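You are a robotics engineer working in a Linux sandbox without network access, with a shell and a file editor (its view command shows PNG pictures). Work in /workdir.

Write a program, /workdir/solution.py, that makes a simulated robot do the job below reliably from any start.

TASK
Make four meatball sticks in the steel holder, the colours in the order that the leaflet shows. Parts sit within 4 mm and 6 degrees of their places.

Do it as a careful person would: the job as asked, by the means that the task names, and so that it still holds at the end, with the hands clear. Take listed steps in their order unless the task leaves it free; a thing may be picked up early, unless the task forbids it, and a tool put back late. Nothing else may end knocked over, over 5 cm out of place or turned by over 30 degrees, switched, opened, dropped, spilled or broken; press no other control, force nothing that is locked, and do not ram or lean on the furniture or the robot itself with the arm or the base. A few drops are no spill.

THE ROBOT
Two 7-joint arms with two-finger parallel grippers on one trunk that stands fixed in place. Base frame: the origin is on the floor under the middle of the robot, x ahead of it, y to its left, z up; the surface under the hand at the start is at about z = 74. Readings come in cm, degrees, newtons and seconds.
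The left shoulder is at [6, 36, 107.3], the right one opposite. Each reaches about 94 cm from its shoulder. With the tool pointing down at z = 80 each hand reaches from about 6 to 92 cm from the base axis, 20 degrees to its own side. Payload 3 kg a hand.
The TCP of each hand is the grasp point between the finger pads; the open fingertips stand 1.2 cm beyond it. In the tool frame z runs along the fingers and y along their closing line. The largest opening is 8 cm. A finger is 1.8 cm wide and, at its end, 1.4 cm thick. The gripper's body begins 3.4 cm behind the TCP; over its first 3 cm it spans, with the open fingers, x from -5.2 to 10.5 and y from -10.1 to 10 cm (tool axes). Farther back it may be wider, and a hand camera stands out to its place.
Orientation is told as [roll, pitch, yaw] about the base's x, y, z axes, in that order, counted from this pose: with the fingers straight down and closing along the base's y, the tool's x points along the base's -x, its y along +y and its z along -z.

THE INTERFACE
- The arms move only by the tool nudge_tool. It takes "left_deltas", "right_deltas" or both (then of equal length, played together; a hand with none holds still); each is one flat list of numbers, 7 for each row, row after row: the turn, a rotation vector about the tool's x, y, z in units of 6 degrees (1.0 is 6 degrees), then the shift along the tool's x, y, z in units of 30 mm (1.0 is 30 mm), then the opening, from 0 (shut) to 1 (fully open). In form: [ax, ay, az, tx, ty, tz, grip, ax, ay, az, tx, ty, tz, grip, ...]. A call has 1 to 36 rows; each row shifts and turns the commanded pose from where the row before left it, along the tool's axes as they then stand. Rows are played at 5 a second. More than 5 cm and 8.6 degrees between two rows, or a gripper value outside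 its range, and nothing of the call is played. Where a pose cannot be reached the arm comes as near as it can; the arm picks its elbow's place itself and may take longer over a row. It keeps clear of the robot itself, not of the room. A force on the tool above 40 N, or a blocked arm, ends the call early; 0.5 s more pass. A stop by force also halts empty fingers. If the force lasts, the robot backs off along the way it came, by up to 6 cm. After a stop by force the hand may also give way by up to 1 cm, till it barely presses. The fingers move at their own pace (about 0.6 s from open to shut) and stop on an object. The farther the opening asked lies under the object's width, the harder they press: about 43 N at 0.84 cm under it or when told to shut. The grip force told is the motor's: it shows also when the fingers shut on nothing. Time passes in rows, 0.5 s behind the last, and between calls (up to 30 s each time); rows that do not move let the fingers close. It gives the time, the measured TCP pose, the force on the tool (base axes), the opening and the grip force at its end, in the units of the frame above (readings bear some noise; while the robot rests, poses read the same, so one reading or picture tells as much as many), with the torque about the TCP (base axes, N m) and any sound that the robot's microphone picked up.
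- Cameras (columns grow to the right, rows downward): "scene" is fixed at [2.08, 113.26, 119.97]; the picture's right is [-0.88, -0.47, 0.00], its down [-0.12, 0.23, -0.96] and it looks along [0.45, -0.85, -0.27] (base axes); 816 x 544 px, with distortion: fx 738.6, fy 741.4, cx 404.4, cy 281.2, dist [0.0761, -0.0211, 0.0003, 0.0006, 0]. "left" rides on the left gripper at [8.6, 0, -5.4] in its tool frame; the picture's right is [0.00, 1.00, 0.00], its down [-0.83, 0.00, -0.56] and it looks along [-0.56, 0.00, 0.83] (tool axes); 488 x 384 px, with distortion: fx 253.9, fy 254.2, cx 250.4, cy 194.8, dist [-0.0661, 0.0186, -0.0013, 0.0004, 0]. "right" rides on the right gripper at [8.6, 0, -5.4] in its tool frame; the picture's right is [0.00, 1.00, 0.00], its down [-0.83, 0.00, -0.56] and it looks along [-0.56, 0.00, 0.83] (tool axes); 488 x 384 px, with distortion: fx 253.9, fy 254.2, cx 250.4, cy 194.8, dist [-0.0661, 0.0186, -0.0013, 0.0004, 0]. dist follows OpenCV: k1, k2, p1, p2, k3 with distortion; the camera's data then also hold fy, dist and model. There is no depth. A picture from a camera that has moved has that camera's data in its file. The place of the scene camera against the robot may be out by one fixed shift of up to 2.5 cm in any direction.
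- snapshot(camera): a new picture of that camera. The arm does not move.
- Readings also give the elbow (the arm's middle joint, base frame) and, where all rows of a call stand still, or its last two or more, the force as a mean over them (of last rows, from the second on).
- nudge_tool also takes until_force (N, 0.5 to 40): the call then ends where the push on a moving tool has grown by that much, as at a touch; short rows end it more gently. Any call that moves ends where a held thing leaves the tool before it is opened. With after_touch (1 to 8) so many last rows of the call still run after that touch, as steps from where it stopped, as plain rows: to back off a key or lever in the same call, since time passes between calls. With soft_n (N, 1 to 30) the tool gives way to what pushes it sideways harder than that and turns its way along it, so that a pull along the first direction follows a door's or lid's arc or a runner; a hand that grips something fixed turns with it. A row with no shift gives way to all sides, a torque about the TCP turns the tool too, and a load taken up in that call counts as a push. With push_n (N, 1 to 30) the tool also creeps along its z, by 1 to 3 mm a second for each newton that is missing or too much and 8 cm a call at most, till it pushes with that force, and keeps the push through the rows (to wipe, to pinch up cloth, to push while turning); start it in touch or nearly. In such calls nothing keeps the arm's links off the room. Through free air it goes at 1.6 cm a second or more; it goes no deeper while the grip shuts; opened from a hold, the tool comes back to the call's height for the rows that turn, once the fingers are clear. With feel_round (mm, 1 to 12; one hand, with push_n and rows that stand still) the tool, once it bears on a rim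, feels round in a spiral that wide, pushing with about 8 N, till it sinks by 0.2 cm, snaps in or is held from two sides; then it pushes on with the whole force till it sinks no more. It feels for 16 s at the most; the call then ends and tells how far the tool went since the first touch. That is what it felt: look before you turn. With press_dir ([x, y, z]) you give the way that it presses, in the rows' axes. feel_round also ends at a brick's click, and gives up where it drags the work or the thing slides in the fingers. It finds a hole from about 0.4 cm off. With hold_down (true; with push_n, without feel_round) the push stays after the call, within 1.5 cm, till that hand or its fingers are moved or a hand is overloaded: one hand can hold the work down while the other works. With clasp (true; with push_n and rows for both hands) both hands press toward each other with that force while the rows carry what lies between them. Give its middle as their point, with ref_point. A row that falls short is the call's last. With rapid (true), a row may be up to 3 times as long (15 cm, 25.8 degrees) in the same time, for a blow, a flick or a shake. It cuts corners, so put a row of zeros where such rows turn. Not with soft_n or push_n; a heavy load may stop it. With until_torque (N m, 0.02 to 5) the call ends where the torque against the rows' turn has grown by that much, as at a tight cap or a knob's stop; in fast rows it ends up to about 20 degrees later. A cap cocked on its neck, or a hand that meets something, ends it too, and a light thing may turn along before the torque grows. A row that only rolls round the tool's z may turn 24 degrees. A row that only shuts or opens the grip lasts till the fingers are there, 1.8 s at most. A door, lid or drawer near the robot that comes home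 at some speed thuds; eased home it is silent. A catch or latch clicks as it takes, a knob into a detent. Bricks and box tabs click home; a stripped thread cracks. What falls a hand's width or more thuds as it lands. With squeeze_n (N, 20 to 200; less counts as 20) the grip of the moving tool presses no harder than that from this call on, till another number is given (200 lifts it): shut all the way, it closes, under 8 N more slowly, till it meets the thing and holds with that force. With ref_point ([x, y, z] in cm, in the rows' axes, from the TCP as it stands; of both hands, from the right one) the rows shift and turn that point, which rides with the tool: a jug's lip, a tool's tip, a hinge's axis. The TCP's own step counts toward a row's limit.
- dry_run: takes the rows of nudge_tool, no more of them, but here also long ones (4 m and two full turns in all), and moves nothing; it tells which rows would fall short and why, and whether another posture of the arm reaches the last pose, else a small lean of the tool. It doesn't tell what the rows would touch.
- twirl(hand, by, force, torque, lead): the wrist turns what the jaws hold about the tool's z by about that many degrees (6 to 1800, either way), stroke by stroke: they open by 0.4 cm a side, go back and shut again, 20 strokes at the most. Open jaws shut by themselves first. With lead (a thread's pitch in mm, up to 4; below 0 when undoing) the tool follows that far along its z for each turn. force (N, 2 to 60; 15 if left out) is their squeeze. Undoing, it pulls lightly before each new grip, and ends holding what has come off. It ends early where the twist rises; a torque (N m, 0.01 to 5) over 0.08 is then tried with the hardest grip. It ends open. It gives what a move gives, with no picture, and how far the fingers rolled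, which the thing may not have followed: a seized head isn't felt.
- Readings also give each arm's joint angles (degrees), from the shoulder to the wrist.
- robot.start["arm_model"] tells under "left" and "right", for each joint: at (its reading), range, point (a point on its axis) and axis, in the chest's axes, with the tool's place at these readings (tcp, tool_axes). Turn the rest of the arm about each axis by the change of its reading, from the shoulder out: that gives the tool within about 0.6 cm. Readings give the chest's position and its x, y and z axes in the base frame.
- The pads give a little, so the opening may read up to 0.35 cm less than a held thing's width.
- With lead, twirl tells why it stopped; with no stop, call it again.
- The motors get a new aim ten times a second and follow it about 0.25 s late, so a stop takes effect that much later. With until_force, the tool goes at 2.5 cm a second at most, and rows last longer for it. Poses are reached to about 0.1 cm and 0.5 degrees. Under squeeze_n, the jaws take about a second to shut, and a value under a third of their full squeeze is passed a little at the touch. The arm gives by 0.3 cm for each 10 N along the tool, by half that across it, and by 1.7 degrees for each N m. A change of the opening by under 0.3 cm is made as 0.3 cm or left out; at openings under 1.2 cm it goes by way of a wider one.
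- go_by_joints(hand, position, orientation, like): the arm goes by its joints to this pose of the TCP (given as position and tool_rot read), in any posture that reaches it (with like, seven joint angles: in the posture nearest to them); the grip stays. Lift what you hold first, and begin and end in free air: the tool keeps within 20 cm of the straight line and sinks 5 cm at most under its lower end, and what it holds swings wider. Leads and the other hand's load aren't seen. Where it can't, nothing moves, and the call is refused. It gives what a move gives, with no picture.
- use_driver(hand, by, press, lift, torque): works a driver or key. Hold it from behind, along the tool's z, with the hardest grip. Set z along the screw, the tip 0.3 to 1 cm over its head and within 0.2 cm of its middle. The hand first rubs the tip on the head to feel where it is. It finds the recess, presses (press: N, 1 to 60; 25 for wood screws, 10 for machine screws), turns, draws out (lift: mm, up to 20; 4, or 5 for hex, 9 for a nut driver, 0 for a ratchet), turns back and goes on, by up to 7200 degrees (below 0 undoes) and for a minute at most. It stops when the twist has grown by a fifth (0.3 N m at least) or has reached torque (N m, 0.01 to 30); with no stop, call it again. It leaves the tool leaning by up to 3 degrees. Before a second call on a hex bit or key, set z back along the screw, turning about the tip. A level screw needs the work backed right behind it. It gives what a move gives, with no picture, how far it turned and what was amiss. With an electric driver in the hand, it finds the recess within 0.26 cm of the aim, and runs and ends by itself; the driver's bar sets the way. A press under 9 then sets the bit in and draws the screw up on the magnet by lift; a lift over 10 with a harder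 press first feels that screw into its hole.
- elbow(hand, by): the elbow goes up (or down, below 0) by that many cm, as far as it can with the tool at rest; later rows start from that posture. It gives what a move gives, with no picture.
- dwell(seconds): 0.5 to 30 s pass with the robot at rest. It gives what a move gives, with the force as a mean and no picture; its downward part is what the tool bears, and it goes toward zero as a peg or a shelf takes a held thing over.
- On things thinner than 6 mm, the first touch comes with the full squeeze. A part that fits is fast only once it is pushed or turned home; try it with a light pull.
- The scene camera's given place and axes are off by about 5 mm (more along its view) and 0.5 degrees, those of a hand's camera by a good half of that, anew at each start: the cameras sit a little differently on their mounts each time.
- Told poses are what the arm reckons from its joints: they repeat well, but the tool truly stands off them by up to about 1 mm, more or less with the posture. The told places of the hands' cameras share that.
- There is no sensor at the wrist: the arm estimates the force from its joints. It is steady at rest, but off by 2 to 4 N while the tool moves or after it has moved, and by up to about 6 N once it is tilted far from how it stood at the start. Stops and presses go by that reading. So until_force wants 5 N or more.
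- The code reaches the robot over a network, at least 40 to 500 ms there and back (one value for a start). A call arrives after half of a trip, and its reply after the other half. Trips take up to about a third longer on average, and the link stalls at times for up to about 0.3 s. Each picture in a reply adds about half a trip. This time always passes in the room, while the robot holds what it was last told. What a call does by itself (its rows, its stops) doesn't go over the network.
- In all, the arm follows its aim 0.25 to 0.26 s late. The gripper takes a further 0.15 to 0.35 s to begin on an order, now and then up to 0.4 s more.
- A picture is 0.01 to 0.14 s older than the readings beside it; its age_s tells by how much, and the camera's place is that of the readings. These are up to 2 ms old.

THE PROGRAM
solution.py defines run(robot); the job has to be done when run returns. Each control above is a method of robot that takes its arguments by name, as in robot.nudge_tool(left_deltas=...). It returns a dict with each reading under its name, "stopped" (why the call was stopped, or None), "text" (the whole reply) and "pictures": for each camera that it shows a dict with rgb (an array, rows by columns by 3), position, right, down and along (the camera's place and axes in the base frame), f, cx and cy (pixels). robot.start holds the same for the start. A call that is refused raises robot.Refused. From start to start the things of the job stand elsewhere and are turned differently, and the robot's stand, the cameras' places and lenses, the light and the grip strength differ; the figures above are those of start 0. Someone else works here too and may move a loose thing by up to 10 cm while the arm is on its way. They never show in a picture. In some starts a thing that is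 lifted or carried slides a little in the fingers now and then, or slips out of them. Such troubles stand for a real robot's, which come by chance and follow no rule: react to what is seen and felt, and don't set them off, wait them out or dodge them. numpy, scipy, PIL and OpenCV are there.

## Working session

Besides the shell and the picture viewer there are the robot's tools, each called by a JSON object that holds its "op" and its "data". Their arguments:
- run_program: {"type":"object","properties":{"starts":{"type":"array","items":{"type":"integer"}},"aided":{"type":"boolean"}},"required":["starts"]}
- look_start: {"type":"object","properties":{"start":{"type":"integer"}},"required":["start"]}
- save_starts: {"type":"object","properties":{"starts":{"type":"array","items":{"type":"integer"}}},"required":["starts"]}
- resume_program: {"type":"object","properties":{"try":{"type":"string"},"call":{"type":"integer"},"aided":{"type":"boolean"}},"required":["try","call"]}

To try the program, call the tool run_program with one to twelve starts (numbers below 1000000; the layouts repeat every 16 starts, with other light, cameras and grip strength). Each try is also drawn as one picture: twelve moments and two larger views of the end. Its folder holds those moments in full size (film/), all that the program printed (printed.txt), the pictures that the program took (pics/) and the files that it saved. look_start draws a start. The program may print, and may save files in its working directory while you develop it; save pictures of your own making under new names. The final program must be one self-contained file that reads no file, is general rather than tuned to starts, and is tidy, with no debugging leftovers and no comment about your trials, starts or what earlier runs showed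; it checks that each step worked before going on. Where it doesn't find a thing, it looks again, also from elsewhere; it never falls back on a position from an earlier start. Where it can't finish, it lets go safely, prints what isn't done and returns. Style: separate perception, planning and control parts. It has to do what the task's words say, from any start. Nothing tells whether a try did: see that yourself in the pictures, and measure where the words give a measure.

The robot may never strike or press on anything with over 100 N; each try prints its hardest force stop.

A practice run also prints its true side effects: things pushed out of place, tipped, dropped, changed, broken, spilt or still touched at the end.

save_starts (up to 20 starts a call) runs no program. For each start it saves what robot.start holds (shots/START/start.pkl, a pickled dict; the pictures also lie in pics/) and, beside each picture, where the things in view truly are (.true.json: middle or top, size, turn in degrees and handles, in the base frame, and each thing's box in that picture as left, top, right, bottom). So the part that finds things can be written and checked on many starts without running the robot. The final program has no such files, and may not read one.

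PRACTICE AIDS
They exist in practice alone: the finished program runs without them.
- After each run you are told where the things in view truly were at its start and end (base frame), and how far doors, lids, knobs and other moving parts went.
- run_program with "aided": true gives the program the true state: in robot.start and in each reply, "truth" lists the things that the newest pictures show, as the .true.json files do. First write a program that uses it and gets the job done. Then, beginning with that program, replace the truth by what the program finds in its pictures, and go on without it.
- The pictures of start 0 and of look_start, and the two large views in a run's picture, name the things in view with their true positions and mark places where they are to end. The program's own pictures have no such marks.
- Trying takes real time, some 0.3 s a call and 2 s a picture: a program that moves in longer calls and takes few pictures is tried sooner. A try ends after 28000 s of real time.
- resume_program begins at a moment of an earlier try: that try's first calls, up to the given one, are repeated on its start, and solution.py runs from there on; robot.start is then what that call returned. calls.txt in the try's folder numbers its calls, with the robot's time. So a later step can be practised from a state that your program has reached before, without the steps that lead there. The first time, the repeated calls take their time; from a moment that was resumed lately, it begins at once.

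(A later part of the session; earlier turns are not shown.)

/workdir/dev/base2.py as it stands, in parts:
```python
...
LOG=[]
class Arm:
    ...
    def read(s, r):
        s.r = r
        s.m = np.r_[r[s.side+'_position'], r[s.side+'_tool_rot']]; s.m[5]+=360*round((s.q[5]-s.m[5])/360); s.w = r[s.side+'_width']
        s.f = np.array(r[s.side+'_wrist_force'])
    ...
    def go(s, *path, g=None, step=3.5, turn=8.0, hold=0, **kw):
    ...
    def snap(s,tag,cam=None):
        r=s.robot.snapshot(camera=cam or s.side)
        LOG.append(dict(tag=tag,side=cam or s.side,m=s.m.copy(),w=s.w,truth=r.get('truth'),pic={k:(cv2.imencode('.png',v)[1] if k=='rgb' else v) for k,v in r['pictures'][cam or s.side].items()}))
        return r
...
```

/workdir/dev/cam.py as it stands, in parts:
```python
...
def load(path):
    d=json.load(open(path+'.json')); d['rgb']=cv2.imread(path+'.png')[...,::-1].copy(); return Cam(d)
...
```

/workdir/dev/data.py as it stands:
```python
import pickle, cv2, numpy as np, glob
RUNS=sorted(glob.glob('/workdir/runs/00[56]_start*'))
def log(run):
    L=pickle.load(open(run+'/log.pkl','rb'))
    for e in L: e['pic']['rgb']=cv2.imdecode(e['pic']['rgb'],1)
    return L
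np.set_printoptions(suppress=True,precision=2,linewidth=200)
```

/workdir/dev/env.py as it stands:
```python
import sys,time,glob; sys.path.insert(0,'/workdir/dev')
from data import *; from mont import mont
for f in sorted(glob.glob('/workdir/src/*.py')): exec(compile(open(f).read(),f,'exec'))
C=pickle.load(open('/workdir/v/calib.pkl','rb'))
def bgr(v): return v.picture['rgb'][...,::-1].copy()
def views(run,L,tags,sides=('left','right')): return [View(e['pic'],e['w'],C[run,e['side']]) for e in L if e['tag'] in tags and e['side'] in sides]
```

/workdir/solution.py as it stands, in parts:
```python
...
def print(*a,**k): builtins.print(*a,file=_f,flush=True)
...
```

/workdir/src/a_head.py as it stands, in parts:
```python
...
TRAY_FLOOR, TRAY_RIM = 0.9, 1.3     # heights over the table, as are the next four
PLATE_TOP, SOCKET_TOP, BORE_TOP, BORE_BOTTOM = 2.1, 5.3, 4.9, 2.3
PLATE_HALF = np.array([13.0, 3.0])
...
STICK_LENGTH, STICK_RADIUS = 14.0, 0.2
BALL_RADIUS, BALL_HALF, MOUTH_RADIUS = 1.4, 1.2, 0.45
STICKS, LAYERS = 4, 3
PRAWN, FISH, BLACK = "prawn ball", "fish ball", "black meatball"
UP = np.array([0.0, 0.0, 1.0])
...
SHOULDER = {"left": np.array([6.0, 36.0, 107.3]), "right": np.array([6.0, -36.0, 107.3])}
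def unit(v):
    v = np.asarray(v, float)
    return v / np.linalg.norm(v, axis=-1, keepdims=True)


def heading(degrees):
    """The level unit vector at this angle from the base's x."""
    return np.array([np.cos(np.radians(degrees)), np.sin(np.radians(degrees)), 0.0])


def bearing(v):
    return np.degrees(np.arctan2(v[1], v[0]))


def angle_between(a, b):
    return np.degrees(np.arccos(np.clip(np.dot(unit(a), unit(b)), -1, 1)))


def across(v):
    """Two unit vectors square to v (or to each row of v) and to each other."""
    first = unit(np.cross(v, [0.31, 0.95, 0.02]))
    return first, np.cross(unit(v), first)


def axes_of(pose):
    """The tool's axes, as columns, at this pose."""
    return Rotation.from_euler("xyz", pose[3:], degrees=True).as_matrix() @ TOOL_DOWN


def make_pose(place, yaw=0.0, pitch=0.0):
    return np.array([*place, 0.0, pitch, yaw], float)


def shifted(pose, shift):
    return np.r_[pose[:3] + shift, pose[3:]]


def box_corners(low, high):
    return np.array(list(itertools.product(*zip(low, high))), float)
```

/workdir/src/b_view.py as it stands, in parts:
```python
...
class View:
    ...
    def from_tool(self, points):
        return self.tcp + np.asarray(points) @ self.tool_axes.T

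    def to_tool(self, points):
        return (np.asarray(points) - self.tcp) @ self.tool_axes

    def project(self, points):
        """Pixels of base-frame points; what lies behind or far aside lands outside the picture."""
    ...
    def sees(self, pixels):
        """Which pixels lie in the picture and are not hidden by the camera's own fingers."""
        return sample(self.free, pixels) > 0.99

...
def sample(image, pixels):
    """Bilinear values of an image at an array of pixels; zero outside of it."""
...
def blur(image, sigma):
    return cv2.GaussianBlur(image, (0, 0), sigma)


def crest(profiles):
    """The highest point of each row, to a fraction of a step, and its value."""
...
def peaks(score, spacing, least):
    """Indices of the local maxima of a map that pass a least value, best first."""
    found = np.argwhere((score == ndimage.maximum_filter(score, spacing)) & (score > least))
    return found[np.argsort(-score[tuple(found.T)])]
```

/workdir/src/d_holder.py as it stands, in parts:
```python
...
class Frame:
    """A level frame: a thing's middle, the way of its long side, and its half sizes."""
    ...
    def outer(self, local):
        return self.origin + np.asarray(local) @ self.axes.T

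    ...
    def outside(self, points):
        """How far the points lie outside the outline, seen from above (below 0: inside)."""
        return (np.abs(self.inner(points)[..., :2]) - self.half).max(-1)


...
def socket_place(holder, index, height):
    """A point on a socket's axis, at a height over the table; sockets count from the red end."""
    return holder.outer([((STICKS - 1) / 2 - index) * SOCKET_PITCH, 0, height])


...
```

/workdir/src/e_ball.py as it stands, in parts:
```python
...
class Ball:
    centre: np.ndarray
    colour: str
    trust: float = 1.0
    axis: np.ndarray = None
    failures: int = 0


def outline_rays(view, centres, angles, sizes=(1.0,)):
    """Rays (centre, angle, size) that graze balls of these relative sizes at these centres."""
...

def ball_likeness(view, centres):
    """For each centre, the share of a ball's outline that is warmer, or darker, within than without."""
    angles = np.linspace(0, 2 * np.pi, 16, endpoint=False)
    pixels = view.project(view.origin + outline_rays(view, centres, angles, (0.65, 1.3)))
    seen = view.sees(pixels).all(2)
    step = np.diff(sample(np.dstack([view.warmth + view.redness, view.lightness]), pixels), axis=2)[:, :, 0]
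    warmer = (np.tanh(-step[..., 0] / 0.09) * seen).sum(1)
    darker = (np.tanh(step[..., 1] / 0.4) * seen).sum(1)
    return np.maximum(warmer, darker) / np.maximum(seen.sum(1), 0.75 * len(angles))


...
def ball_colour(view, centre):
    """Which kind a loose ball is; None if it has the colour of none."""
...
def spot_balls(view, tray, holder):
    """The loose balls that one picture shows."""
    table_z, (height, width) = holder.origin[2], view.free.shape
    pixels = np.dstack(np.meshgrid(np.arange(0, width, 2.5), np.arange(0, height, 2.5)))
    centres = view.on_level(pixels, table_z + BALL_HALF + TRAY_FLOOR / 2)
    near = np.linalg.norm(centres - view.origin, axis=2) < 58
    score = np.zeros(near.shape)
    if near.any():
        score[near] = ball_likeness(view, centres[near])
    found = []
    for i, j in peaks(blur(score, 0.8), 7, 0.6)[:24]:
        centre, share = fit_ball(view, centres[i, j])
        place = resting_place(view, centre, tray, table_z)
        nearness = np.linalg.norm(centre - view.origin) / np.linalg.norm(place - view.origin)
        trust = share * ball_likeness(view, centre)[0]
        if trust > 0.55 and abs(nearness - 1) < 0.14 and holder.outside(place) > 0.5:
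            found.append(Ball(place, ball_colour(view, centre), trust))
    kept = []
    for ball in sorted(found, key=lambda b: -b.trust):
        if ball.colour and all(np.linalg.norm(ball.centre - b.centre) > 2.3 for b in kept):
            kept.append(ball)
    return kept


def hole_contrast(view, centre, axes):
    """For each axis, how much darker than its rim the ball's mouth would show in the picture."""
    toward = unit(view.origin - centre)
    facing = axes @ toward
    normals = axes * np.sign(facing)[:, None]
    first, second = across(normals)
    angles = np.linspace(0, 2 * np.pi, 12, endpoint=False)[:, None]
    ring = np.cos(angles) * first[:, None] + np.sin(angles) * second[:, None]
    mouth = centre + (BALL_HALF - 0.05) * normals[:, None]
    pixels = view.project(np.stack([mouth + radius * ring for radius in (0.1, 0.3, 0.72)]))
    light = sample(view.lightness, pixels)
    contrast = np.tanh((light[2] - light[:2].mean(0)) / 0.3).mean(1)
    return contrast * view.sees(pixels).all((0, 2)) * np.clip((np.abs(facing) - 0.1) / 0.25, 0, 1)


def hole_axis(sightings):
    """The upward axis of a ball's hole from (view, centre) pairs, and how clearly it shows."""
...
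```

View /workdir/v/m.png

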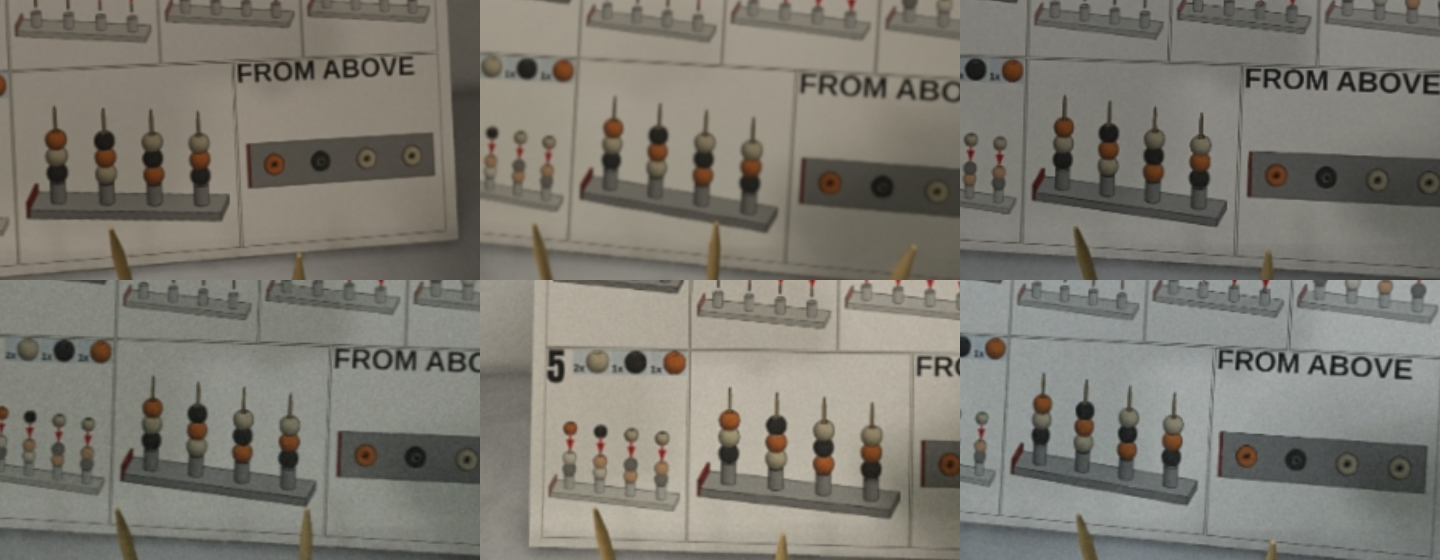

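```bash
cd /workdir; cat > src/g_leaflet.py <<'E'


# ---- leaflet -------------------------------------------------------------------------

def read_leaflet(view, foot):
    """The colours of each stick, from the red end and from the bottom up; None if it is unclear.

    The picture is laid flat on a leaning plane through the foot point, and the drawing of the
    finished job is found as four stacks of three balls in an even row.
    """
    aside, upward = np.meshgrid(np.arange(-24, 24, 0.1), np.arange(-6, 24, 0.1))
    slope = heading(0) * np.sin(LEAFLET_LEAN) + UP * np.cos(LEAFLET_LEAN)
    pixels = view.project(foot + aside[..., None] * heading(-90) + upward[..., None] * slope)
    seen = view.sees(pixels).astype(np.float32)
    light, warmth, redness = (sample(m, pixels) for m in (view.lightness, view.warmth, view.redness))
    shade = blur(ndimage.grey_closing(light, 51), 6) - light
    paper = (shade < 0.12) * seen
    warmth, redness = (m - blur(m * paper, 25) / (blur(paper, 25) + 1e-6) for m in (warmth, redness))
    kinds = {PRAWN: warmth > 0.45, BLACK: (shade > 0.6) & (warmth < 0.3),
             FISH: (warmth > 0.05) & (warmth < 0.4) & (shade < 0.6)}
    shares = np.array([blur(mask * seen, 2.5) for mask in kinds.values()])
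    ball, margin = shares.max(0), blur(paper, 2.5)

    steps = np.array([(rise, slant) for rise in range(10, 18) for slant in (-1, 0, 1)])
    stacks = np.array([ball + np.roll(ball, step, (0, 1)) + np.roll(ball, -step, (0, 1)) for step in steps])
    score = stacks.max(0) / LAYERS * np.minimum(np.roll(margin, 15, 1), np.roll(margin, -15, 1))
    middles = peaks(blur(score, 1.5), 25, 0.55)[:STICKS]
    if len(middles) < STICKS:
        return None
    middles = middles[np.argsort(middles[:, 1])]
    gaps = np.diff(middles, axis=0)
    if np.abs(gaps - gaps.mean(0)).max() > 6:
        return None

    order = []
    for middle in middles:
        step = steps[stacks[:, middle[0], middle[1]].argmax()]
        sites = [shares[(slice(None), *(middle + k * step))] for k in (-1, 0, 1)]
        if min(site.max() for site in sites) < 0.55:
            return None
        order.append([list(kinds)[site.argmax()] for site in sites])
    red = (redness > 0.25) & (redness > 0.75 * warmth)
    marks = [red[max(i - 45, 0):i - 18, max(j + way * 18 - 16, 0):j + way * 18 + 16].sum()
             for way, (i, j) in ((-1, middles[0]), (1, middles[-1]))]
    if max(marks) < 8 + 3 * min(marks):
        return None
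    return order if marks[0] > marks[1] else order[::-1]
E
sed -i 's/^STICKS, LAYERS = 4, 3/STICKS, LAYERS = 4, 3\nLEAFLET_LEAN = np.radians(30)/' src/a_head.py
cat > src/f_stick.py <<'E'


# ---- sticks --------------------------------------------------------------------------

@dataclass(eq=False)
class Stick:
    foot: np.ndarray
    tip: np.ndarray
    failures: int = 0

    @property
    def axis(self):
        return unit(self.tip - self.foot)

    def at(self, distances):
        """Points at these distances from the foot."""
        return self.foot + np.asarray(distances)[..., None] * self.axis


def stick_profiles(view, points, axis, reach):
    """How much warmer than its two sides a stick-wide band is, at offsets beside each point.

    Gives that contrast (zero where hidden) and the probed points, both by point and offset.
    """
    offsets = np.arange(-reach - 0.45, reach + 0.46, 0.05)
    probes = points[:, None] + unit(np.cross(axis, points - view.origin))[:, None] * offsets[:, None]
    pixels = view.project(probes)
    warmth = ndimage.gaussian_filter1d(sample(view.warmth, pixels), 1.6, axis=1)
    seen = view.sees(pixels)
    contrast = warmth[:, 9:-9] - np.maximum(warmth[:, :-18], warmth[:, 18:])
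    return np.maximum(contrast, 0) * (seen[:, 9:-9] & seen[:, :-18] & seen[:, 18:]), probes[:, 9:-9]


def fit_stick(views, stick, span=(3.5, 13.2), foot_doubt=1.0, reaches=(1.2, 0.4)):
    """Fit a stick's line to the pictures, along a span of its length.

    Gives the stick, moved only sideways, and for each picture the share of the span that shows it.
    """
    stations, sideways = np.linspace(*span, 32), np.array(across(stick.axis))

    def moved(shift):
        foot, tip = np.array([stick.foot, stick.tip]) + shift.reshape(2, 2) @ sideways
        return Stick(foot, foot + STICK_LENGTH * unit(tip - foot))

    shift = np.zeros(4)
    for reach in reaches:
        guess, rays, origins, clear = moved(shift), [], [], []
        for view in views:
            contrast, probes = stick_profiles(view, guess.at(stations), guess.axis, reach)
            middle = ndimage.gaussian_filter1d(contrast, 2.0, axis=1)
            at, _ = crest(middle)
            points = probes[:, 0] + (probes[:, 1] - probes[:, 0]) * at[:, None]
            rays.append(unit(points - view.origin))
            origins.append(view.origin[None])
            clear.append(contrast.max(1) > 0.18)
        rays, origins, clear = np.array(rays), np.array(origins), np.array(clear)

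        def misses(shift):
            line = moved(shift)
            return (unit(np.cross(rays, line.axis)) * (line.foot - origins)).sum(2)

        stiffness = 0.05 / np.array([foot_doubt, foot_doubt, 1.0, 1.0])
        shift = least_squares(lambda s: np.r_[misses(s)[clear], s * stiffness], shift,
                              loss="cauchy", f_scale=reach / 8).x
    return moved(shift), ((np.abs(misses(shift)) < 0.08) & clear).mean(1)


def stick_end(view, stick, near, way, reach):
    """How far from the foot the bamboo ends in the picture, near a distance; way is +1 tipward.

    Gives that distance and how sharply it ends (1 at best).
    """
    stations = near + way * np.arange(-reach - 0.8, reach + 0.8, 0.04)
    contrast, _ = stick_profiles(view, stick.at(stations), stick.axis, 0.1)
    strength = contrast.max(1)
    present = np.clip(strength / (0.7 * np.percentile(strength, 85) + 0.05), 0, 1)
    sums = np.r_[0, np.cumsum(present)]
    drop = (2 * sums[20:-20] - sums[:-40] - sums[40:]) / 20
    return stations[20 + min(drop.argmax(), len(stations) - 21)], drop.max()


def standing_sticks(views, tray, table_z):
    """The sticks that stand upright on the tray, roughly placed."""
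    x, y = np.meshgrid(*(np.arange(-half, half, 0.25) for half in tray.half), indexing="ij")
    ground = tray.outer(np.dstack([x, y, 0 * x]))[..., :2]
    ridges = [(cv2.morphologyEx(view.warmth, cv2.MORPH_TOPHAT, np.ones((13, 13))) > 0.2).astype(np.float32)
              for view in views]
    heights, score = table_z + np.arange(6.0, 14.0), np.zeros(x.shape)
    for z in heights:
        points = np.dstack([ground, np.full(x.shape, z)])
        votes = np.array([np.where(view.sees(pixels), sample(ridge, pixels), np.nan) for view, ridge
                          in zip(views, ridges) for pixels in [view.project(points)]])
        agreed = (np.nansum(votes, 0) > 1.5) & (np.nansum(1 - votes, 0) < 0.6)
        score += blur(ndimage.maximum_filter(agreed, 4).astype(np.float32), 1.0) / len(heights)
    feet = [np.r_[ground[i, j], table_z + TRAY_FLOOR] for i, j in peaks(score, 13, 0.4)]
    sticks = []
    for foot in feet:
        stick, shown = fit_stick(views, Stick(foot, foot + STICK_LENGTH * UP))
        fresh = all(np.linalg.norm(stick.at(7) - other.at(7)) > 1.5 for other in sticks)
        if fresh and (shown > 0.5).sum() >= 2 and angle_between(stick.axis, UP) < 12:
            sticks.append(stick)
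    return sticks
E
cat > dev/f7.py <<'E'
exec(open('/workdir/dev/env.py').read())
H=pickle.load(open('/workdir/v/holders.pkl','rb')); ims=[]
for run in RUNS:
    L=log(run); h=H[run,'left'][0]; tray=Frame(*H[run,'tray']); t0=time.time()
    r=[read_leaflet(v,h+[22.7,0,0]) for v in views(run,L,['leaflet'])]
    print(run[-7:],[o and ' '.join(''.join(c[0] for c in s) for s in o) for o in r],round(time.time()-t0,1))
    T=np.array([t['centre'] for t in L[0]['truth']+[x for e in L for x in e['truth']] if 'stick' in t['name']])
    for sd in('left','right'):
        S=standing_sticks(views(run,L,['holder'],[sd]),tray,74); out=[]
        for s in S:
            f,sh=fit_stick(views(run,L,['sticks'],[sd]),s); t=T[np.linalg.norm(T-s.at(7),axis=1).argmin()]
            out.append('%s %s %.1f e%.2f'%((s.at(7)-t)[:2].round(1),(f.at(7)-t)[:2],angle_between(f.axis,UP),stick_end(views(run,L,['sticks'],[sd])[1],f,14,1,2)[0]))
        print('  ',len(S),*out)
E
time python dev/f7.py
```

```text
_start1 ['bfp fpb pbf bpf', 'bfp fpb pbf bpf', 'bfp fpb pbf bpf', 'bfp fpb pbf bpf'] 0.2
   4 [ 0.  -0.1] [-0.05 -0.07] 2.6 e14.04 [-0.1 -0. ] [-0.11 -0.06] 3.5 e13.88 [-0. -0.] [-0.09 -0.06] 3.7 e13.84 [ 0. -0.] [-0.06 -0.03] 2.8 e13.96
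   4 [0.1 0.1] [-0.05  0.04] 3.5 e13.64 [-0.2  0. ] [-0.16  0.04] 2.9 e13.96 [-0.1  0. ] [-0.08  0.04] 2.9 e13.92 [-0.  0.] [-0.08  0.01] 3.6 e13.80
_start9 ['bfp fpb pbf bpf', 'bfp fpb pbf bpf', 'bfp fpb pbf bpf', 'bfp fpb pbf bpf'] 0.2
   4 [0.  0.1] [-0.21  0.71] 3.6 e12.00 [0.2 0.1] [0.07 0.06] 2.9 e13.80 [0.  0.1] [-0.17  0.39] 3.2 e14.36 [0.1 0. ] [0.01 0.11] 3.1 e14.20
   4 [ 0.1 -0. ] [0.33 0.22] 3.6 e13.68 [ 0.1 -0.1] [ 0.15 -0.11] 3.0 e13.92 [ 0.1 -0. ] [ 0.16 -0.01] 3.1 e13.76 [ 0.1 -0.1] [0.28 0.05] 3.2 e13.76
start10 ['bfp fpb pbf bpf', 'bfp fpb pbf bpf', 'bfp fpb pbf bpf', 'bfp fpb pbf bpf'] 0.2
   4 [0.3 0.1] [ 0.8  -0.67] 4.0 e13.12 [0.1 0.2] [0.15 0.25] 2.7 e13.80 [0.2 0.2] [0.28 0.23] 2.7 e13.68 [0.2 0.2] [0.41 0.08] 3.6 e13.60
   4 [0.2 0.3] [0.49 0.7 ] 2.5 e13.44 [0.1 0.1] [0.16 0.08] 3.1 e14.00 [0.1 0.2] [0.23 0.21] 3.3 e13.68 [0.2 0.2] [0.37 0.37] 2.9 e13.48
start14 ['bfp fpb pbf bpf', 'bfp fpb pbf bpf', 'bfp fpb pbf bpf', 'bfp fpb pbf bpf'] 0.2
   4 [0.1 0. ] [ 0.15 -0.07] 2.9 e13.92 [-0.   0.1] [-0.04  0.03] 3.2 e13.88 [0.  0.1] [0.02 0.02] 3.3 e13.84 [0.  0.1] [ 0.09 -0.  ] 3.3 e13.88
   4 [-0.2 -0. ] [-0.27 -0.2 ] 3.5 e14.12 [-0.1  0. ] [-0.09  0.03] 2.8 e14.00 [-0.1 -0. ] [-0.14 -0.02] 3.4 e14.00 [-0.1 -0. ] [-0.2  -0.09] 3.8 e13.84
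start15 ['bfp fpb pbf bpf', 'bfp fpb pbf bpf', 'bfp fpb pbf bpf', 'bfp fpb pbf bpf'] 0.2
   4 [-0.2  0. ] [-0.58  0.75] 2.7 e14.52 [-0.1  0. ] [-0.14  0.02] 3.3 e13.92 [-0.1  0. ] [-0.23  0.03] 3.5 e13.92 [-0.2  0. ] [-0.38  0.17] 2.8 e14.16
   4 [ 0.1 -0. ] [0.26 0.4 ] 4.2 e13.32 [-0.3  0. ] [-0.16  0.02] 2.6 e14.04 [-0.2 -0.1] [-0.06  0.01] 3.0 e13.72 [-0.  -0.1] [0.09 0.1 ] 3.8 e13.48
start29 ['bfp fpb pbf bpf', 'bfp fpb pbf bpf', 'bfp fpb pbf bpf', 'bfp fpb pbf bpf'] 0.2
   4 [-0.1 -0.1] [ 0.47 -1.  ] 2.8 e13.12 [-0.1  0. ] [0.05 0.09] 3.3 e13.60 [-0.1  0. ] [0.12 0.01] 3.5 e13.52 [-0.2  0. ] [ 0.17 -0.2 ] 3.2 e13.48
   4 [0.3 0. ] [0.64 0.63] 3.2 e13.20 [-0.1 -0.1] [ 0.07 -0.12] 2.7 e13.92 [ 0.  -0.1] [0.2  0.01] 3.3 e13.68 [ 0.2 -0.1] [0.42 0.2 ] 3.0 e13.44
_start5 ['bfp fpb pbf bpf', 'bfp fpb pbf bpf', 'bfp fpb pbf bpf', 'bfp fpb pbf bpf'] 0.2
   4 [ 0.1 -0.1] [ 0.56 -0.97] 3.3 e13.28 [ 0.1 -0. ] [ 0.1  -0.03] 3.1 e13.88 [ 0.1 -0.1] [ 0.16 -0.04] 3.2 e13.84 [ 0.  -0.1] [ 0.23 -0.18] 3.5 e13.68
   4 [0.  0.1] [0.45 0.61] 3.6 e13.12 [0. 0.] [ 0.15 -0.05] 2.8 e13.84 [-0.   0.1] [0.17 0.11] 3.1 e13.84 [0. 0.] [0.33 0.27] 3.5 e13.52
_start6 [None, 'bfp fpb pbf bpf', 'bfp fpb pbf bpf', 'bfp fpb pbf bpf'] 0.2
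   4 [0.  0.1] [ 0.14 -0.08] 2.9 e13.80 [-0.3  0. ] [-0.08  0.02] 3.3 e13.76 [-0.2  0.1] [-0.03  0.01] 3.5 e13.76 [-0.2  0.1] [ 0.03 -0.01] 3.5 e13.76
   4 [-0.2  0.1] [-0.35 -0.11] 3.5 e14.04 [-0.1  0.2] [-0.09  0.21] 3.1 e13.88 [-0.2  0.2] [-0.2   0.14] 3.4 e13.84 [-0.2  0.1] [-0.26  0.04] 3.3 e13.92
real	0m5.524s
user	0m5.166s
sys	0m0.440s
```

```bash
cd /workdir
python - <<'E'
p='/workdir/src/f_stick.py'; s=open(p).read()
i=s.index("def stick_end"); j=s.index("def standing_sticks")
s=s[:i]+'''def bamboo_end(view, points, axis, reach=0.1):
    """Where the bamboo ends along points 0.04 cm apart that run out over a stick's end.

    Gives the index of that point, the middle of the bamboo just before it, and how sharply it
    ends (1 at best).
    """
    contrast, probes = stick_profiles(view, points, axis, reach)
    strength = contrast.max(1)
    present = np.clip(strength / (0.7 * np.percentile(strength, 85) + 0.05), 0, 1)
    sums = np.r_[0, np.cumsum(present)]
    drop = (2 * sums[20:-20] - sums[:-40] - sums[40:]) / 20
    end = 20 + drop.argmax()
    at, _ = crest(ndimage.gaussian_filter1d(contrast[end - 20:end].mean(0), 2.0)[None])
    return end, probes[end, 0] + (probes[end, 1] - probes[end, 0]) * at[0], drop.max()


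def held_foot(view, grip, foot):
    """The foot of the stick in the fingers, which may have swung about its grip; or None.

    All three points are in the tool's frame.
    """
    arm = (foot - grip) * [1, 0, 1]
    length = np.linalg.norm(arm)
    swings = Rotation.from_rotvec(np.arange(-0.6, 0.6, 0.04 / length)[:, None] * [0, 1, 0])
    points = view.from_tool(grip + swings.apply(arm))
    end, edge, sharpness = bamboo_end(view, points, view.tool_axes @ arm, reach=0.6)
    if sharpness < 0.5 or not view.sees(view.project(points[end + 15])):
        return None
    return view.to_tool(edge - 0.85 * STICK_RADIUS * unit(points[end] - points[end - 1]))


'''+s[j:]
open(p,'w').write(s)
E
cat > src/h_scene.py <<'E'


# ---- what is known of the table --------------------------------------------------------

@dataclass
class Scene:
    tray: Frame
    holder: Frame
    balls: list = field(default_factory=list)       # loose ones
    sticks: list = field(default_factory=list)      # loose ones
    stands: list = field(default_factory=list)
    seated: dict = field(default_factory=dict)      # socket -> its stick
    stacks: list = field(default_factory=lambda: [[] for _ in range(STICKS)])

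    @property
    def table_z(self):
        return self.holder.origin[2]

    @property
    def back(self):
        """The x from which on the leaflet and the shelves may stand, behind the tray."""
        return self.tray.origin[0] + self.tray.half[1] + 2.5

    def behind_leaflet(self, point):
        return point[0] > self.back + 1 and abs(point[1] - self.holder.origin[1]) < LEAFLET_REACH + 8

    def ground(self, points):
        return self.table_z + TRAY_FLOOR * (self.tray.outside(points) < 0)

    def note_balls(self, view):
        """Take in what a picture shows of the loose balls; gives those that it shows."""
        shown = []
        for seen in spot_balls(view, self.tray, self.holder):
            known = min(self.balls, key=lambda b: np.linalg.norm(b.centre - seen.centre), default=None)
            if known is None or np.linalg.norm(known.centre - seen.centre) > 1.8:
                self.balls.append(known := seen)
            else:
                known.trust = min(known.trust + seen.trust, 3.0)
                if seen.distance < known.distance + 8:
                    known.centre, known.colour, known.distance = seen.centre, seen.colour, seen.distance
            shown.append(known)
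        for ball in self.balls:
            distance = np.linalg.norm(ball.centre - view.origin)
            if ball not in shown and distance < 50 and in_plain_sight(view, ball.centre):
                ball.trust -= 3.0 if distance < 20 else 0.5
        self.balls = [ball for ball in self.balls if ball.trust > 0]
        return shown
E
python - <<'E'
p='/workdir/src/e_ball.py'; s=open(p).read()
s=s.replace('''    trust: float = 1.0
    axis: np.ndarray = None
''','''    trust: float = 3.0
    distance: float = 50.0      # from which the centre was seen
''')
s=s.replace("found.append(Ball(place, ball_colour(view, centre), trust))","found.append(Ball(place, ball_colour(view, centre), trust, np.linalg.norm(place - view.origin)))")
s=s.replace('''def ball_likeness''','''def in_plain_sight(view, centre):
    rays = outline_rays(view, centre, np.linspace(0, 2 * np.pi, 12), (0.5, 1.3))
    return view.sees(view.project(view.origin + rays)).all()


def ball_likeness''')
i=s.index("def hole_contrast")
s=s[:i]+'''def hole_axis(view, centre):
    """The axis of a ball's hole, found as a mouth darker than its rim; None if none shows."""
    toward = unit(view.origin - centre)
    facing = np.linspace(0.35, 1, 900)[:, None]
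    turn = np.arange(len(facing))[:, None] * np.pi * (3 - np.sqrt(5))
    first, second = across(toward)
    axes = facing * toward + np.sqrt(1 - facing ** 2) * (np.cos(turn) * first + np.sin(turn) * second)
    first, second = across(axes)
    angles = np.linspace(0, 2 * np.pi, 12, endpoint=False)[:, None]
    ring = np.cos(angles) * first[:, None] + np.sin(angles) * second[:, None]
    rings = [centre + height * axes[:, None] + radius * ring
             for radius, height in ((0.1, 1.0), (0.3, 1.05), (0.72, BALL_HALF))]
    pixels = view.project(np.stack(rings))
    light = sample(view.lightness, pixels)
    darker = light[2] - light[:2].mean(0)
    clear = (np.tanh(darker / 0.2).mean(1) > 0.8) & (view.sees(pixels).mean((0, 2)) > 0.9)
    if not clear.any():
        return None
    depth = np.minimum(darker, 1.2).mean(1) * clear
    return unit(np.maximum(depth - 0.85 * depth.max(), 0) @ axes)


def tilt_of(axis):
    """The angle of a line to the vertical."""
    return np.degrees(np.arccos(np.clip(np.abs(axis[..., 2]), 0, 1)))
'''
open(p,'w').write(s)
p='/workdir/src/a_head.py'; s=open(p).read()
s=s.replace("LEAFLET_LEAN = np.radians(30)","LEAFLET_LEAN, LEAFLET_REACH = np.radians(30), 26.0    # it stands behind the tray, about its middle\nSHELF_HEIGHT = 39.5")
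open(p,'w').write(s)
E
cat > src/i_plan.py <<'E'


# ======================================================================================
# Planning: where the hand fits, which arm does what, and by which way
# ======================================================================================

BALL_GRIP = np.array([0.0, 0.0, 0.55])      # a held ball's centre, in the tool's frame
BALL_OPENING, STICK_OPENING = 4.6, 2.6
STICK_GRIP = 12.5                           # from the foot
HOVER = 7.0
UPRIGHT = 16.0                              # a ball tilted more than this is first stood up
YAW_RANGE = {"left": (-190, 100), "right": (-100, 190)}     # about the bearing from the shoulder
PARK = {"left": make_pose([42, 45, 104]), "right": make_pose([42, -45, 104])}


def spheres(start, end, radius, spacing=1.0):
    count = int(np.linalg.norm(np.subtract(end, start)) / spacing) + 2
    return np.c_[np.linspace(start, end, count), np.full(count, radius)]


def obstacles(scene, spare=()):
    """All that the hand must miss, as rows of x, y, z, radius; but for the spared things."""
    holder, tray, z = scene.holder, scene.tray, scene.table_z
    parts = [[[*ball.centre, BALL_RADIUS]] for ball in scene.balls if ball not in spare]
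    parts += [[[*foot + 1.1 * UP, 0.9]] for foot in scene.stands]
    parts += [spheres(s.foot, s.at(STICK_LENGTH - 0.3), 0.35, 0.7)
              for s in [*scene.sticks, *scene.seated.values()] if s not in spare]
    for index, stack in enumerate(scene.stacks):
        heights = [PLATE_TOP + 0.8, SOCKET_TOP - 0.8]
        parts.append(spheres(*(socket_place(holder, index, h) for h in heights), 1.15))
        parts += [[[*socket_place(holder, index, layer_height(k)), 1.6]] for k in range(len(stack))]
    square = np.array([[1, 1], [1, -1], [-1, -1], [-1, 1], [1, 1]])
    for frame, level in ((holder, z + PLATE_TOP), (tray, z + TRAY_RIM)):
        corners = frame.outer(np.c_[square * (frame.half - 0.3), np.full(5, level - 0.3 - frame.origin[2])])
        parts += [spheres(a, b, 0.3, 0.8) for a, b in zip(corners, corners[1:])]
    parts.append(spheres(*holder.outer([[12.8, -2.7, 3.2], [12.8, 2.7, 3.2]]), 0.4))
    for height in np.arange(0, 28, 2.0):
        middle = np.array([scene.back + 1 + height * np.tan(LEAFLET_LEAN), holder.origin[1], z + height])
        parts.append(spheres(middle - [0, LEAFLET_REACH, 0], middle + [0, LEAFLET_REACH, 0], 0.5, 3.0))
    for depth in (0, 6, 12, 18):
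        parts.append(spheres([scene.back + depth, -70, z + SHELF_HEIGHT + 0.5],
                             [scene.back + depth, 70, z + SHELF_HEIGHT + 0.5], 0.5, 5.0))
    return np.concatenate(parts)


def layer_height(layer):
    return SOCKET_TOP + BALL_HALF * (2 * layer + 1)


def hand_boxes(opening, load=()):
    """Body, camera, wrist, fingers and what they hold, as low and high corners in the tool's frame."""
    boxes = [((-5.2, -10.3, -10), (3.2, 10.3, -3.4)), ((3.2, -2.2, -10), (11, 2.2, -3.4)),
             ((-5.2, -6, -29), (5.2, 6, -10))]
    for thickness, low, high in ((1.45, -0.8, 1.2), (2.9, -3.4, -0.8)):
        inner, outer = opening / 2, opening / 2 + thickness
        boxes += [((-0.9, inner, low), (0.9, outer, high)), ((-0.9, -outer, low), (0.9, -inner, high))]
    return np.array(boxes + [(row[:3] - row[3], row[:3] + row[3]) for row in load], float)


def clearances(poses, boxes, things):
    """For each pose, the least gap between the hand and the things, up to 5 cm."""
    gaps = []
    for pose in poses:
        local = (things[:, :3] - pose[:3]) @ axes_of(pose)
        near = ((local > boxes[:, 0].min(0) - 7) & (local < boxes[:, 1].max(0) + 7)).all(1)
        beyond = np.maximum(boxes[:, None, 0] - local[near], local[near] - boxes[:, None, 1])
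        distance = np.linalg.norm(np.maximum(beyond, 0), axis=2) + np.minimum(beyond.max(2), 0)
        gaps.append((distance - things[near, 3]).min(initial=5.0))
    return np.array(gaps)


def above_ground(scene, pose, opening):
    corners = np.concatenate([box_corners(*box) for box in hand_boxes(opening)]) @ axes_of(pose).T + pose[:3]
    return (corners[:, 2] - scene.ground(corners)).min() > 0.1


def crowding(gaps):
    """The cost of passing this near to things."""
    return 4 * np.maximum(2.0 - gaps, 0) ** 2 + 150 * np.maximum(0.3 - gaps, 0)


def strain(side, pose):
    """The cost of a pose for the arm's joints; infinite where it is out of reach."""
    tool_z = axes_of(pose)[:, 2]
    line = pose[:3] - 20.7 * tool_z - SHOULDER[side]
    stretch = np.hypot(line @ tool_z, np.linalg.norm(np.cross(line, tool_z)) - 8.8)
    twist = pose[5] - bearing(pose[:3] - SHOULDER[side])
    if not (28 < stretch < 70 and YAW_RANGE[side][0] < twist < YAW_RANGE[side][1]):
        return np.inf
    return 0.6 * max(stretch - 66, 0) ** 2 + 0.03 * abs(pose[5]) + 0.15 * abs(pose[4])


def pose_holding(point, grip, yaw, pitch):
    """The pose that brings a point of the tool's frame to a point of the base frame."""
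    pose = make_pose(point, yaw, pitch)
    return shifted(pose, -axes_of(pose) @ grip)


def ranked_poses(scene, side, point, grip, yaws, pitches, opening, spare=(), rises=(0, 3.5, HOVER)):
    """(cost, pose) for the ways in which a hand can come straight down on a point, best first."""
    things, boxes, ranked = obstacles(scene, spare), hand_boxes(opening), []
    for yaw, pitch in itertools.product(yaws, pitches):
        pose = pose_holding(point, grip, yaw, pitch)
        column = [shifted(pose, rise * UP) for rise in rises]
        cost = max(strain(side, pose), strain(side, column[-1]))
        if np.isfinite(cost) and above_ground(scene, pose, opening):
            gap = clearances(column, boxes, things).min()
            if gap > -0.5:
                ranked.append((cost + crowding(gap), pose))
    return sorted(ranked, key=lambda entry: entry[0])


def socket_poses(scene, side, index, pitches):
    """(cost, pose) for working over a socket's stick, with room to look at it from both sides."""
    tip = socket_place(scene.holder, index, BORE_BOTTOM + STICK_LENGTH)
    ranked = ranked_poses(scene, side, tip, np.zeros(3), range(-45, 46, 15), pitches, BALL_OPENING,
                          spare=scene.seated.values(), rises=(0, 5))
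    ranked = [(cost + max(strain(side, look) for look in stereo_poses(tip, pose)), pose) for cost, pose in ranked]
    return sorted((entry for entry in ranked if np.isfinite(entry[0])), key=lambda entry: entry[0])


def stereo_poses(point, pose):
    """Two poses, turned like the given one, that show a stick's top from either side."""
    return [pose_holding(point, np.array([0, aside, 5.0]), pose[5], pose[4]) for aside in (3.2, -3.2)]


def between(start, end, step, turn):
    """Poses from after the start to the end, at most this far and this many degrees apart."""
    count = max(np.linalg.norm(end[:3] - start[:3]) / step, np.linalg.norm(end[3:] - start[3:]) / turn, 1)
    return np.linspace(start, end, int(np.ceil(count)) + 1)[1:]


def routes(scene, side, start, goal, boxes, spare=()):
    """Ways from pose to pose as lists of poses, best first: straight, or up, across and down."""
    def exits(pose, level):
        raised = np.r_[pose[:2], max(level, pose[2]), pose[3:]]
        yield [raised]
        if pose[0] > scene.back - 12:
            inward = np.array([scene.back - 14 - pose[0], 0, 0])
            yield [shifted(raised, inward)]
            yield [shifted(pose, inward), shifted(raised, inward)]

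    options = [[goal]]
    for level in (min(start[2], goal[2]), scene.table_z + 21, scene.table_z + 32):
        options += [[*out, *back[::-1], goal] for out in exits(start, level) for back in exits(goal, level)]
    things, ranked = obstacles(scene, spare), []
    for option in options:
        way = [b for a, b in zip([start] + option, option) if np.abs(a - b).max() > 0.01] or [goal]
        poses = np.concatenate([between(a, b, 1.5, 6) for a, b in zip([start] + way, way)])
        gaps = clearances(poses, boxes, things)
        if gaps.min() > -0.7 and all(np.isfinite(strain(side, pose)) for pose in way[:-1]):
            ranked.append((len(poses) + crowding(gaps).sum(), way))
    return [way for _, way in sorted(ranked, key=lambda entry: entry[0])]


def free_spot(scene, near_y):
    """A place on the table before the tray, with room round it, that both arms reach."""
    front = scene.tray.origin[0] - scene.tray.half[1]
    spots = np.array([[front - gap, y, scene.table_z] for gap in (6, 9, 12) for y in range(-20, 21, 2)])
    others = np.array([b.centre for b in scene.balls] + [s.at(d) for s in scene.sticks for d in (0, 7, 14)]
                      + [scene.tray.origin])
    room = np.linalg.norm(spots[:, None, :2] - others[:, :2], axis=2).min(1)
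    merit = np.minimum(room, 13) + 0.2 * (front - spots[:, 0]) - 0.1 * np.abs(spots[:, 1] - near_y)
    return spots[merit.argmax()]


def matching(parts, place_of, wanted_ys, y):
    """The parts in order of choice for the socket at y, so that the ways of all cross least."""
    parts = sorted(parts, key=lambda part: place_of(part)[1])
    rank = (sorted(wanted_ys).index(y) + 0.5) / len(wanted_ys) * len(parts) - 0.5
    return sorted(parts, key=lambda part: 2 * part.failures + abs(parts.index(part) - rank))
E
cat > dev/p1.py <<'E'
exec(open('/workdir/dev/env.py').read())
import json
def truth(s):
    T={}
    for f in glob.glob(f'/workdir/shots/{s}/**/*.true.json',recursive=True):
        j=json.load(open(f)); j=j if isinstance(j,list) else j.get('things',j)
        for t in j: T[t['name'],tuple(t['centre'])]=t
    return list(T.values())
def scene_of(s):
    T=truth(s); st=np.array([t['centre'] for t in T if 'stick' in t['name']]); d=np.round((st.mean(0)-[76.7,0,81.9])/5)*5
    sc=Scene(Frame(d+[69.2,0,74.9],90,np.array([33,12.5])),Frame(d+[65.7,0,74],90,PLATE_HALF))
    sc.balls=[Ball(np.array(t['centre']),t['name'][8:]) for t in T if 'ball' in t['name']]
    sc.sticks=[Stick(c-7*UP,c+7*UP) for c in st]; sc.stands=[x.foot for x in sc.sticks]
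    return sc,d
if __name__=='__main__':
  for s in range(16):
    sc,d=scene_of(s); t0=time.time(); out=[]
    for x in sc.sticks:
        r=min([(c,sd,p) for sd in SHOULDER for c,p in ranked_poses(sc,sd,x.at(12.5),np.zeros(3),range(-45,46,15),(0,-10,-20),2.6,[x])[:1]],key=lambda e:e[0])
        out.append('%s%d/%d:%d'%(r[1][0],r[2][5],r[2][4],r[0]))
    sc.sticks=[]; sc.seated={k:Stick(socket_place(sc.holder,k,2.3),socket_place(sc.holder,k,16.3)) for k in range(4)}; sc.stacks=[[1,1]]*4
    print(s,d[:2],*out,'|',*[sd[0]+''.join('%3d'%min([c for c,p in socket_poses(sc,sd,k,(0,-10,-20))]+[99]) for k in range(4)) for sd in SHOULDER])
    for b in sc.balls:
        R=[(c,sd,p) for sd in SHOULDER for c,p in ranked_poses(sc,sd,b.centre,BALL_GRIP,range(-195,196,15),(0,-10,-20,10,20),4.6,[b])[:1]]
        if not R: print('    none',b.centre-d); continue
        c,sd,p=min(R,key=lambda e:e[0])
        W=routes(sc,sd,PARK[sd],shifted(p,7*UP),hand_boxes(4.6))
        if c>12 or not W: print('    ',b.centre-d,sd,p[4:],round(c),clearances([p],hand_boxes(4.6),obstacles(sc,[b])),len(W))
E
time python dev/p1.py
```

```text
0 [-0.  0.] l-30/-10:2 l0/-10:2 r15/-10:2 r0/0:0 | l  0  0  0  3 r  3  0  0  0
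1 [-5.  0.] l0/0:1 l0/0:1 r0/0:1 r0/0:0 | l  0  0  0  0 r  0  0  0  0
     [ 85.5 -27.4  75.2] right [-20.  45.] 58 [0.04] 8
2 [5. 5.] l-30/-10:3 l0/-20:4 l-15/-20:6 r15/-20:3 | l  0  0  0  3 r  8  4  2  0
    none [ 85.5 -31.6  75.2]
     [ 77.6 -28.8  76.1] right [-10.  45.] 13 [0.47] 9
3 [-5.  5.] l0/0:1 l0/0:1 l0/0:1 r0/0:0 | l  0  0  0  0 r  2  0  0  0
     [ 59.  -20.5  76.1] left [10. 15.] 17 [0.28] 4
4 [-5.  5.] l0/0:1 l0/0:1 l0/0:1 r0/0:0 | l  0  0  0  0 r  2  0  0  0
5 [5. 0.] l-30/-20:3 l0/-20:6 r0/-20:6 r0/-20:3 | l  0  0  3  6 r  6  3  0  0
    none [ 86.5 -36.9  75.2]
    none [72.8  4.8 76.1]
    none [ 85.5 -30.7  75.2]
     [ 79.5 -31.   76.1] right [-10.   0.] 13 [0.4] 10
6 [ -5. -10.] r0/0:1 r0/0:1 r0/0:1 r0/0:0 | l  0  0  1  4 r  0  0  0  0
     [ 85.8 -26.7  75.2] right [-20.  45.] 105 [-0.24] 8
7 [-5. -5.] l0/0:1 r0/0:1 r0/0:1 r0/0:0 | l  0  0  0  2 r  0  0  0  0
     [80.4 19.7 76.1] left [-20.   0.] 13 [0.43] 6
8 [-5.  0.] l0/0:1 l0/0:1 r0/0:1 r0/0:0 | l  0  0  0  0 r  0  0  0  0
9 [ -0. -15.] r-30/-10:2 r0/0:1 r0/0:1 r0/0:0 | l  0  3  7 21 r  0  0  0  0
     [ 87.  -28.9  75.2] right [-20.  30.] 117 [-0.29] 8
10 [-0. -5.] l-30/-10:2 r0/-10:3 r0/-10:2 r0/0:0 | l  0  0  1  5 r  0  0  0  0
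    none [ 86.7 -26.1  75.2]
     [ 77.7 -29.1  76.1] right [-20. -45.] 13 [0.52] 9
11 [  0. -15.] r-30/-10:2 r0/0:1 r0/0:1 r0/0:0 | l  0  3  7 21 r  0  0  0  0
     [80.3 -8.9 76.1] right [-10.   0.] 13 [0.32] 3
     [71.8  3.3 76.1] right [-20. 180.] 17 [1.19] 0
12 [ -5. -10.] r0/0:1 r0/0:1 r0/0:1 r0/0:0 | l  0  0  1  4 r  0  0  0  0
     [86.6 27.4 75.2] left [-20. -30.] 100 [-0.21] 8
13 [ -5. -15.] r0/0:1 r0/0:1 r0/0:1 r0/0:0 | l  0  0  4  8 r  0  0  0  0
14 [-5. -5.] l0/0:1 r0/0:1 r0/0:1 r0/0:0 | l  0  0  0  2 r  0  0  0  0
     [ 59.  -27.   76.1] right [ 10. -15.] 13 [0.32] 4
     [58.1 10.4 76.2] left [0. 0.] 14 [0.29] 4
     [ 58.9 -21.3  76.1] right [ 0. 90.] 14 [0.3] 4
     [ 84.5 -26.4  75.2] right [-20.  15.] 14 [0.41] 9
15 [ -5. -10.] r0/0:1 r0/0:1 r0/0:1 r0/0:0 | l  0  0  1  4 r  0  0  0  0
     [84.7 29.1 75.2] left [-20.   0.] 39 [0.15] 9
    none [87.1 23.  75.2]
real	0m20.582s
user	0m20.600s
sys	0m0.071s
```

```bash
cd /workdir; cat dev/base2.py > solution.py; cat >> solution.py <<'E'
import builtins
OUT=open('out.txt','w')
def print(*a): builtins.print(*a,file=OUT,flush=True)
def run(robot):
    a=Arm(robot,'left'); b=Arm(robot,'right')
    b.go([42,-45,104,0,0,0])
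    a.go([35,60,110,0,0,32],g=0.55); a.snap('side','scene')
    a.go([35,60,110,0,0,-58]); a.snap('front','scene')
    def sticks():
        r=robot.snapshot(camera='scene'); return sorted((t['centre'][1],t['centre'][0],t['tilt']) for t in r['truth'] if 'stick' in t['name'])
    for y,z in((9,83.2),(9,80.3),(16,80.3)):
        a.go([60,y,95,0,0,0],[70.4,y,95,0,0,0],[70.4,y,z,0,0,0])
        for x in np.arange(71,74.6,0.6):
            a.go([x,y,z,0,0,0],until_force=8); print('   S',x,sticks())
            if a.r['stopped']: break
        a.go([70.4,y,z,0,0,0],[70.4,y,95,0,0,0])
    pickle.dump(LOG,open('log.pkl','wb'))
E
```

```text
(no output)
```

{"op": "run_program", "data": {"starts": [0], "aided": true}}

```text
start 0: the program ran to its end; ended at 42 s after 45 calls; force stops 0; side effects: none; picture: runs/007_start0/film.png
truly, at the start (base frame, cm): bamboo stick middle [76.9, 9.3, 81.9], turned -90.0 degrees; bamboo stick middle [76.9, 3.3, 81.9], turned -90.0 degrees; bamboo stick middle [76.5, -2.7, 81.9], turned -90.0 degrees; bamboo stick middle [76.4, -9.2, 81.9], turned -90.0 degrees; pierced black meatball middle [61.7, -27.5, 76.1], turned -90.0 degrees; pierced fish ball middle [74.0, -23.7, 76.1], turned -54.0 degrees; pierced prawn ball middle [67.2, 17.7, 76.1], turned -48.0 degrees; pierced black meatball middle [52.6, 26.3, 75.2], turned -97.0 degrees; pierced fish ball middle [85.3, 32.1, 75.2], turned -165.0 degrees; pierced prawn ball middle [67.2, 27.8, 76.1], turned 69.0 degrees; pierced black meatball middle [58.9, -21.2, 76.1], turned 116.0 degrees; pierced prawn ball middle [85.2, -32.2, 75.2], turned 106.0 degrees; pierced prawn ball middle [46.5, 12.0, 75.2], turned 32.0 degrees; pierced black meatball middle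 [79.2, -22.3, 76.1], turned 108.0 degrees; pierced fish ball middle [71.9, 37.0, 75.2], turned -72.0 degrees; pierced fish ball middle [64.2, -35.8, 75.2], turned 38.0 degrees
truly, at the end (base frame, cm): bamboo stick middle [77.3, 9.0, 81.9], turned -90.0 degrees; bamboo stick middle [76.9, 3.3, 81.9], turned -90.0 degrees; bamboo stick middle [76.5, -2.7, 81.9], turned -90.0 degrees; bamboo stick middle [76.4, -9.2, 81.9], turned -90.0 degrees; pierced black meatball middle [61.7, -27.5, 76.1], turned -90.0 degrees; pierced fish ball middle [74.0, -23.7, 76.1], turned -54.0 degrees; pierced prawn ball middle [67.2, 17.7, 76.1], turned -48.0 degrees; pierced black meatball middle [52.6, 26.3, 75.2], turned -97.0 degrees; pierced fish ball middle [85.3, 32.1, 75.2], turned -165.0 degrees; pierced prawn ball middle [67.2, 27.8, 76.1], turned 69.0 degrees; pierced black meatball middle [58.9, -21.2, 76.1], turned 116.0 degrees; pierced prawn ball middle [85.2, -32.2, 75.2], turned 106.0 degrees; pierced prawn ball middle [46.5, 12.0, 75.2], turned 32.0 degrees; pierced black meatball middle [79.2, -22.3, 76.1], turned 108.0 degrees; pierced fish ball middle [71.9, 37.0, 75.2], turned -72.0 degrees; pierced fish ball middle [64.2, -35.8, 75.2], turned 38.0 degrees
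```

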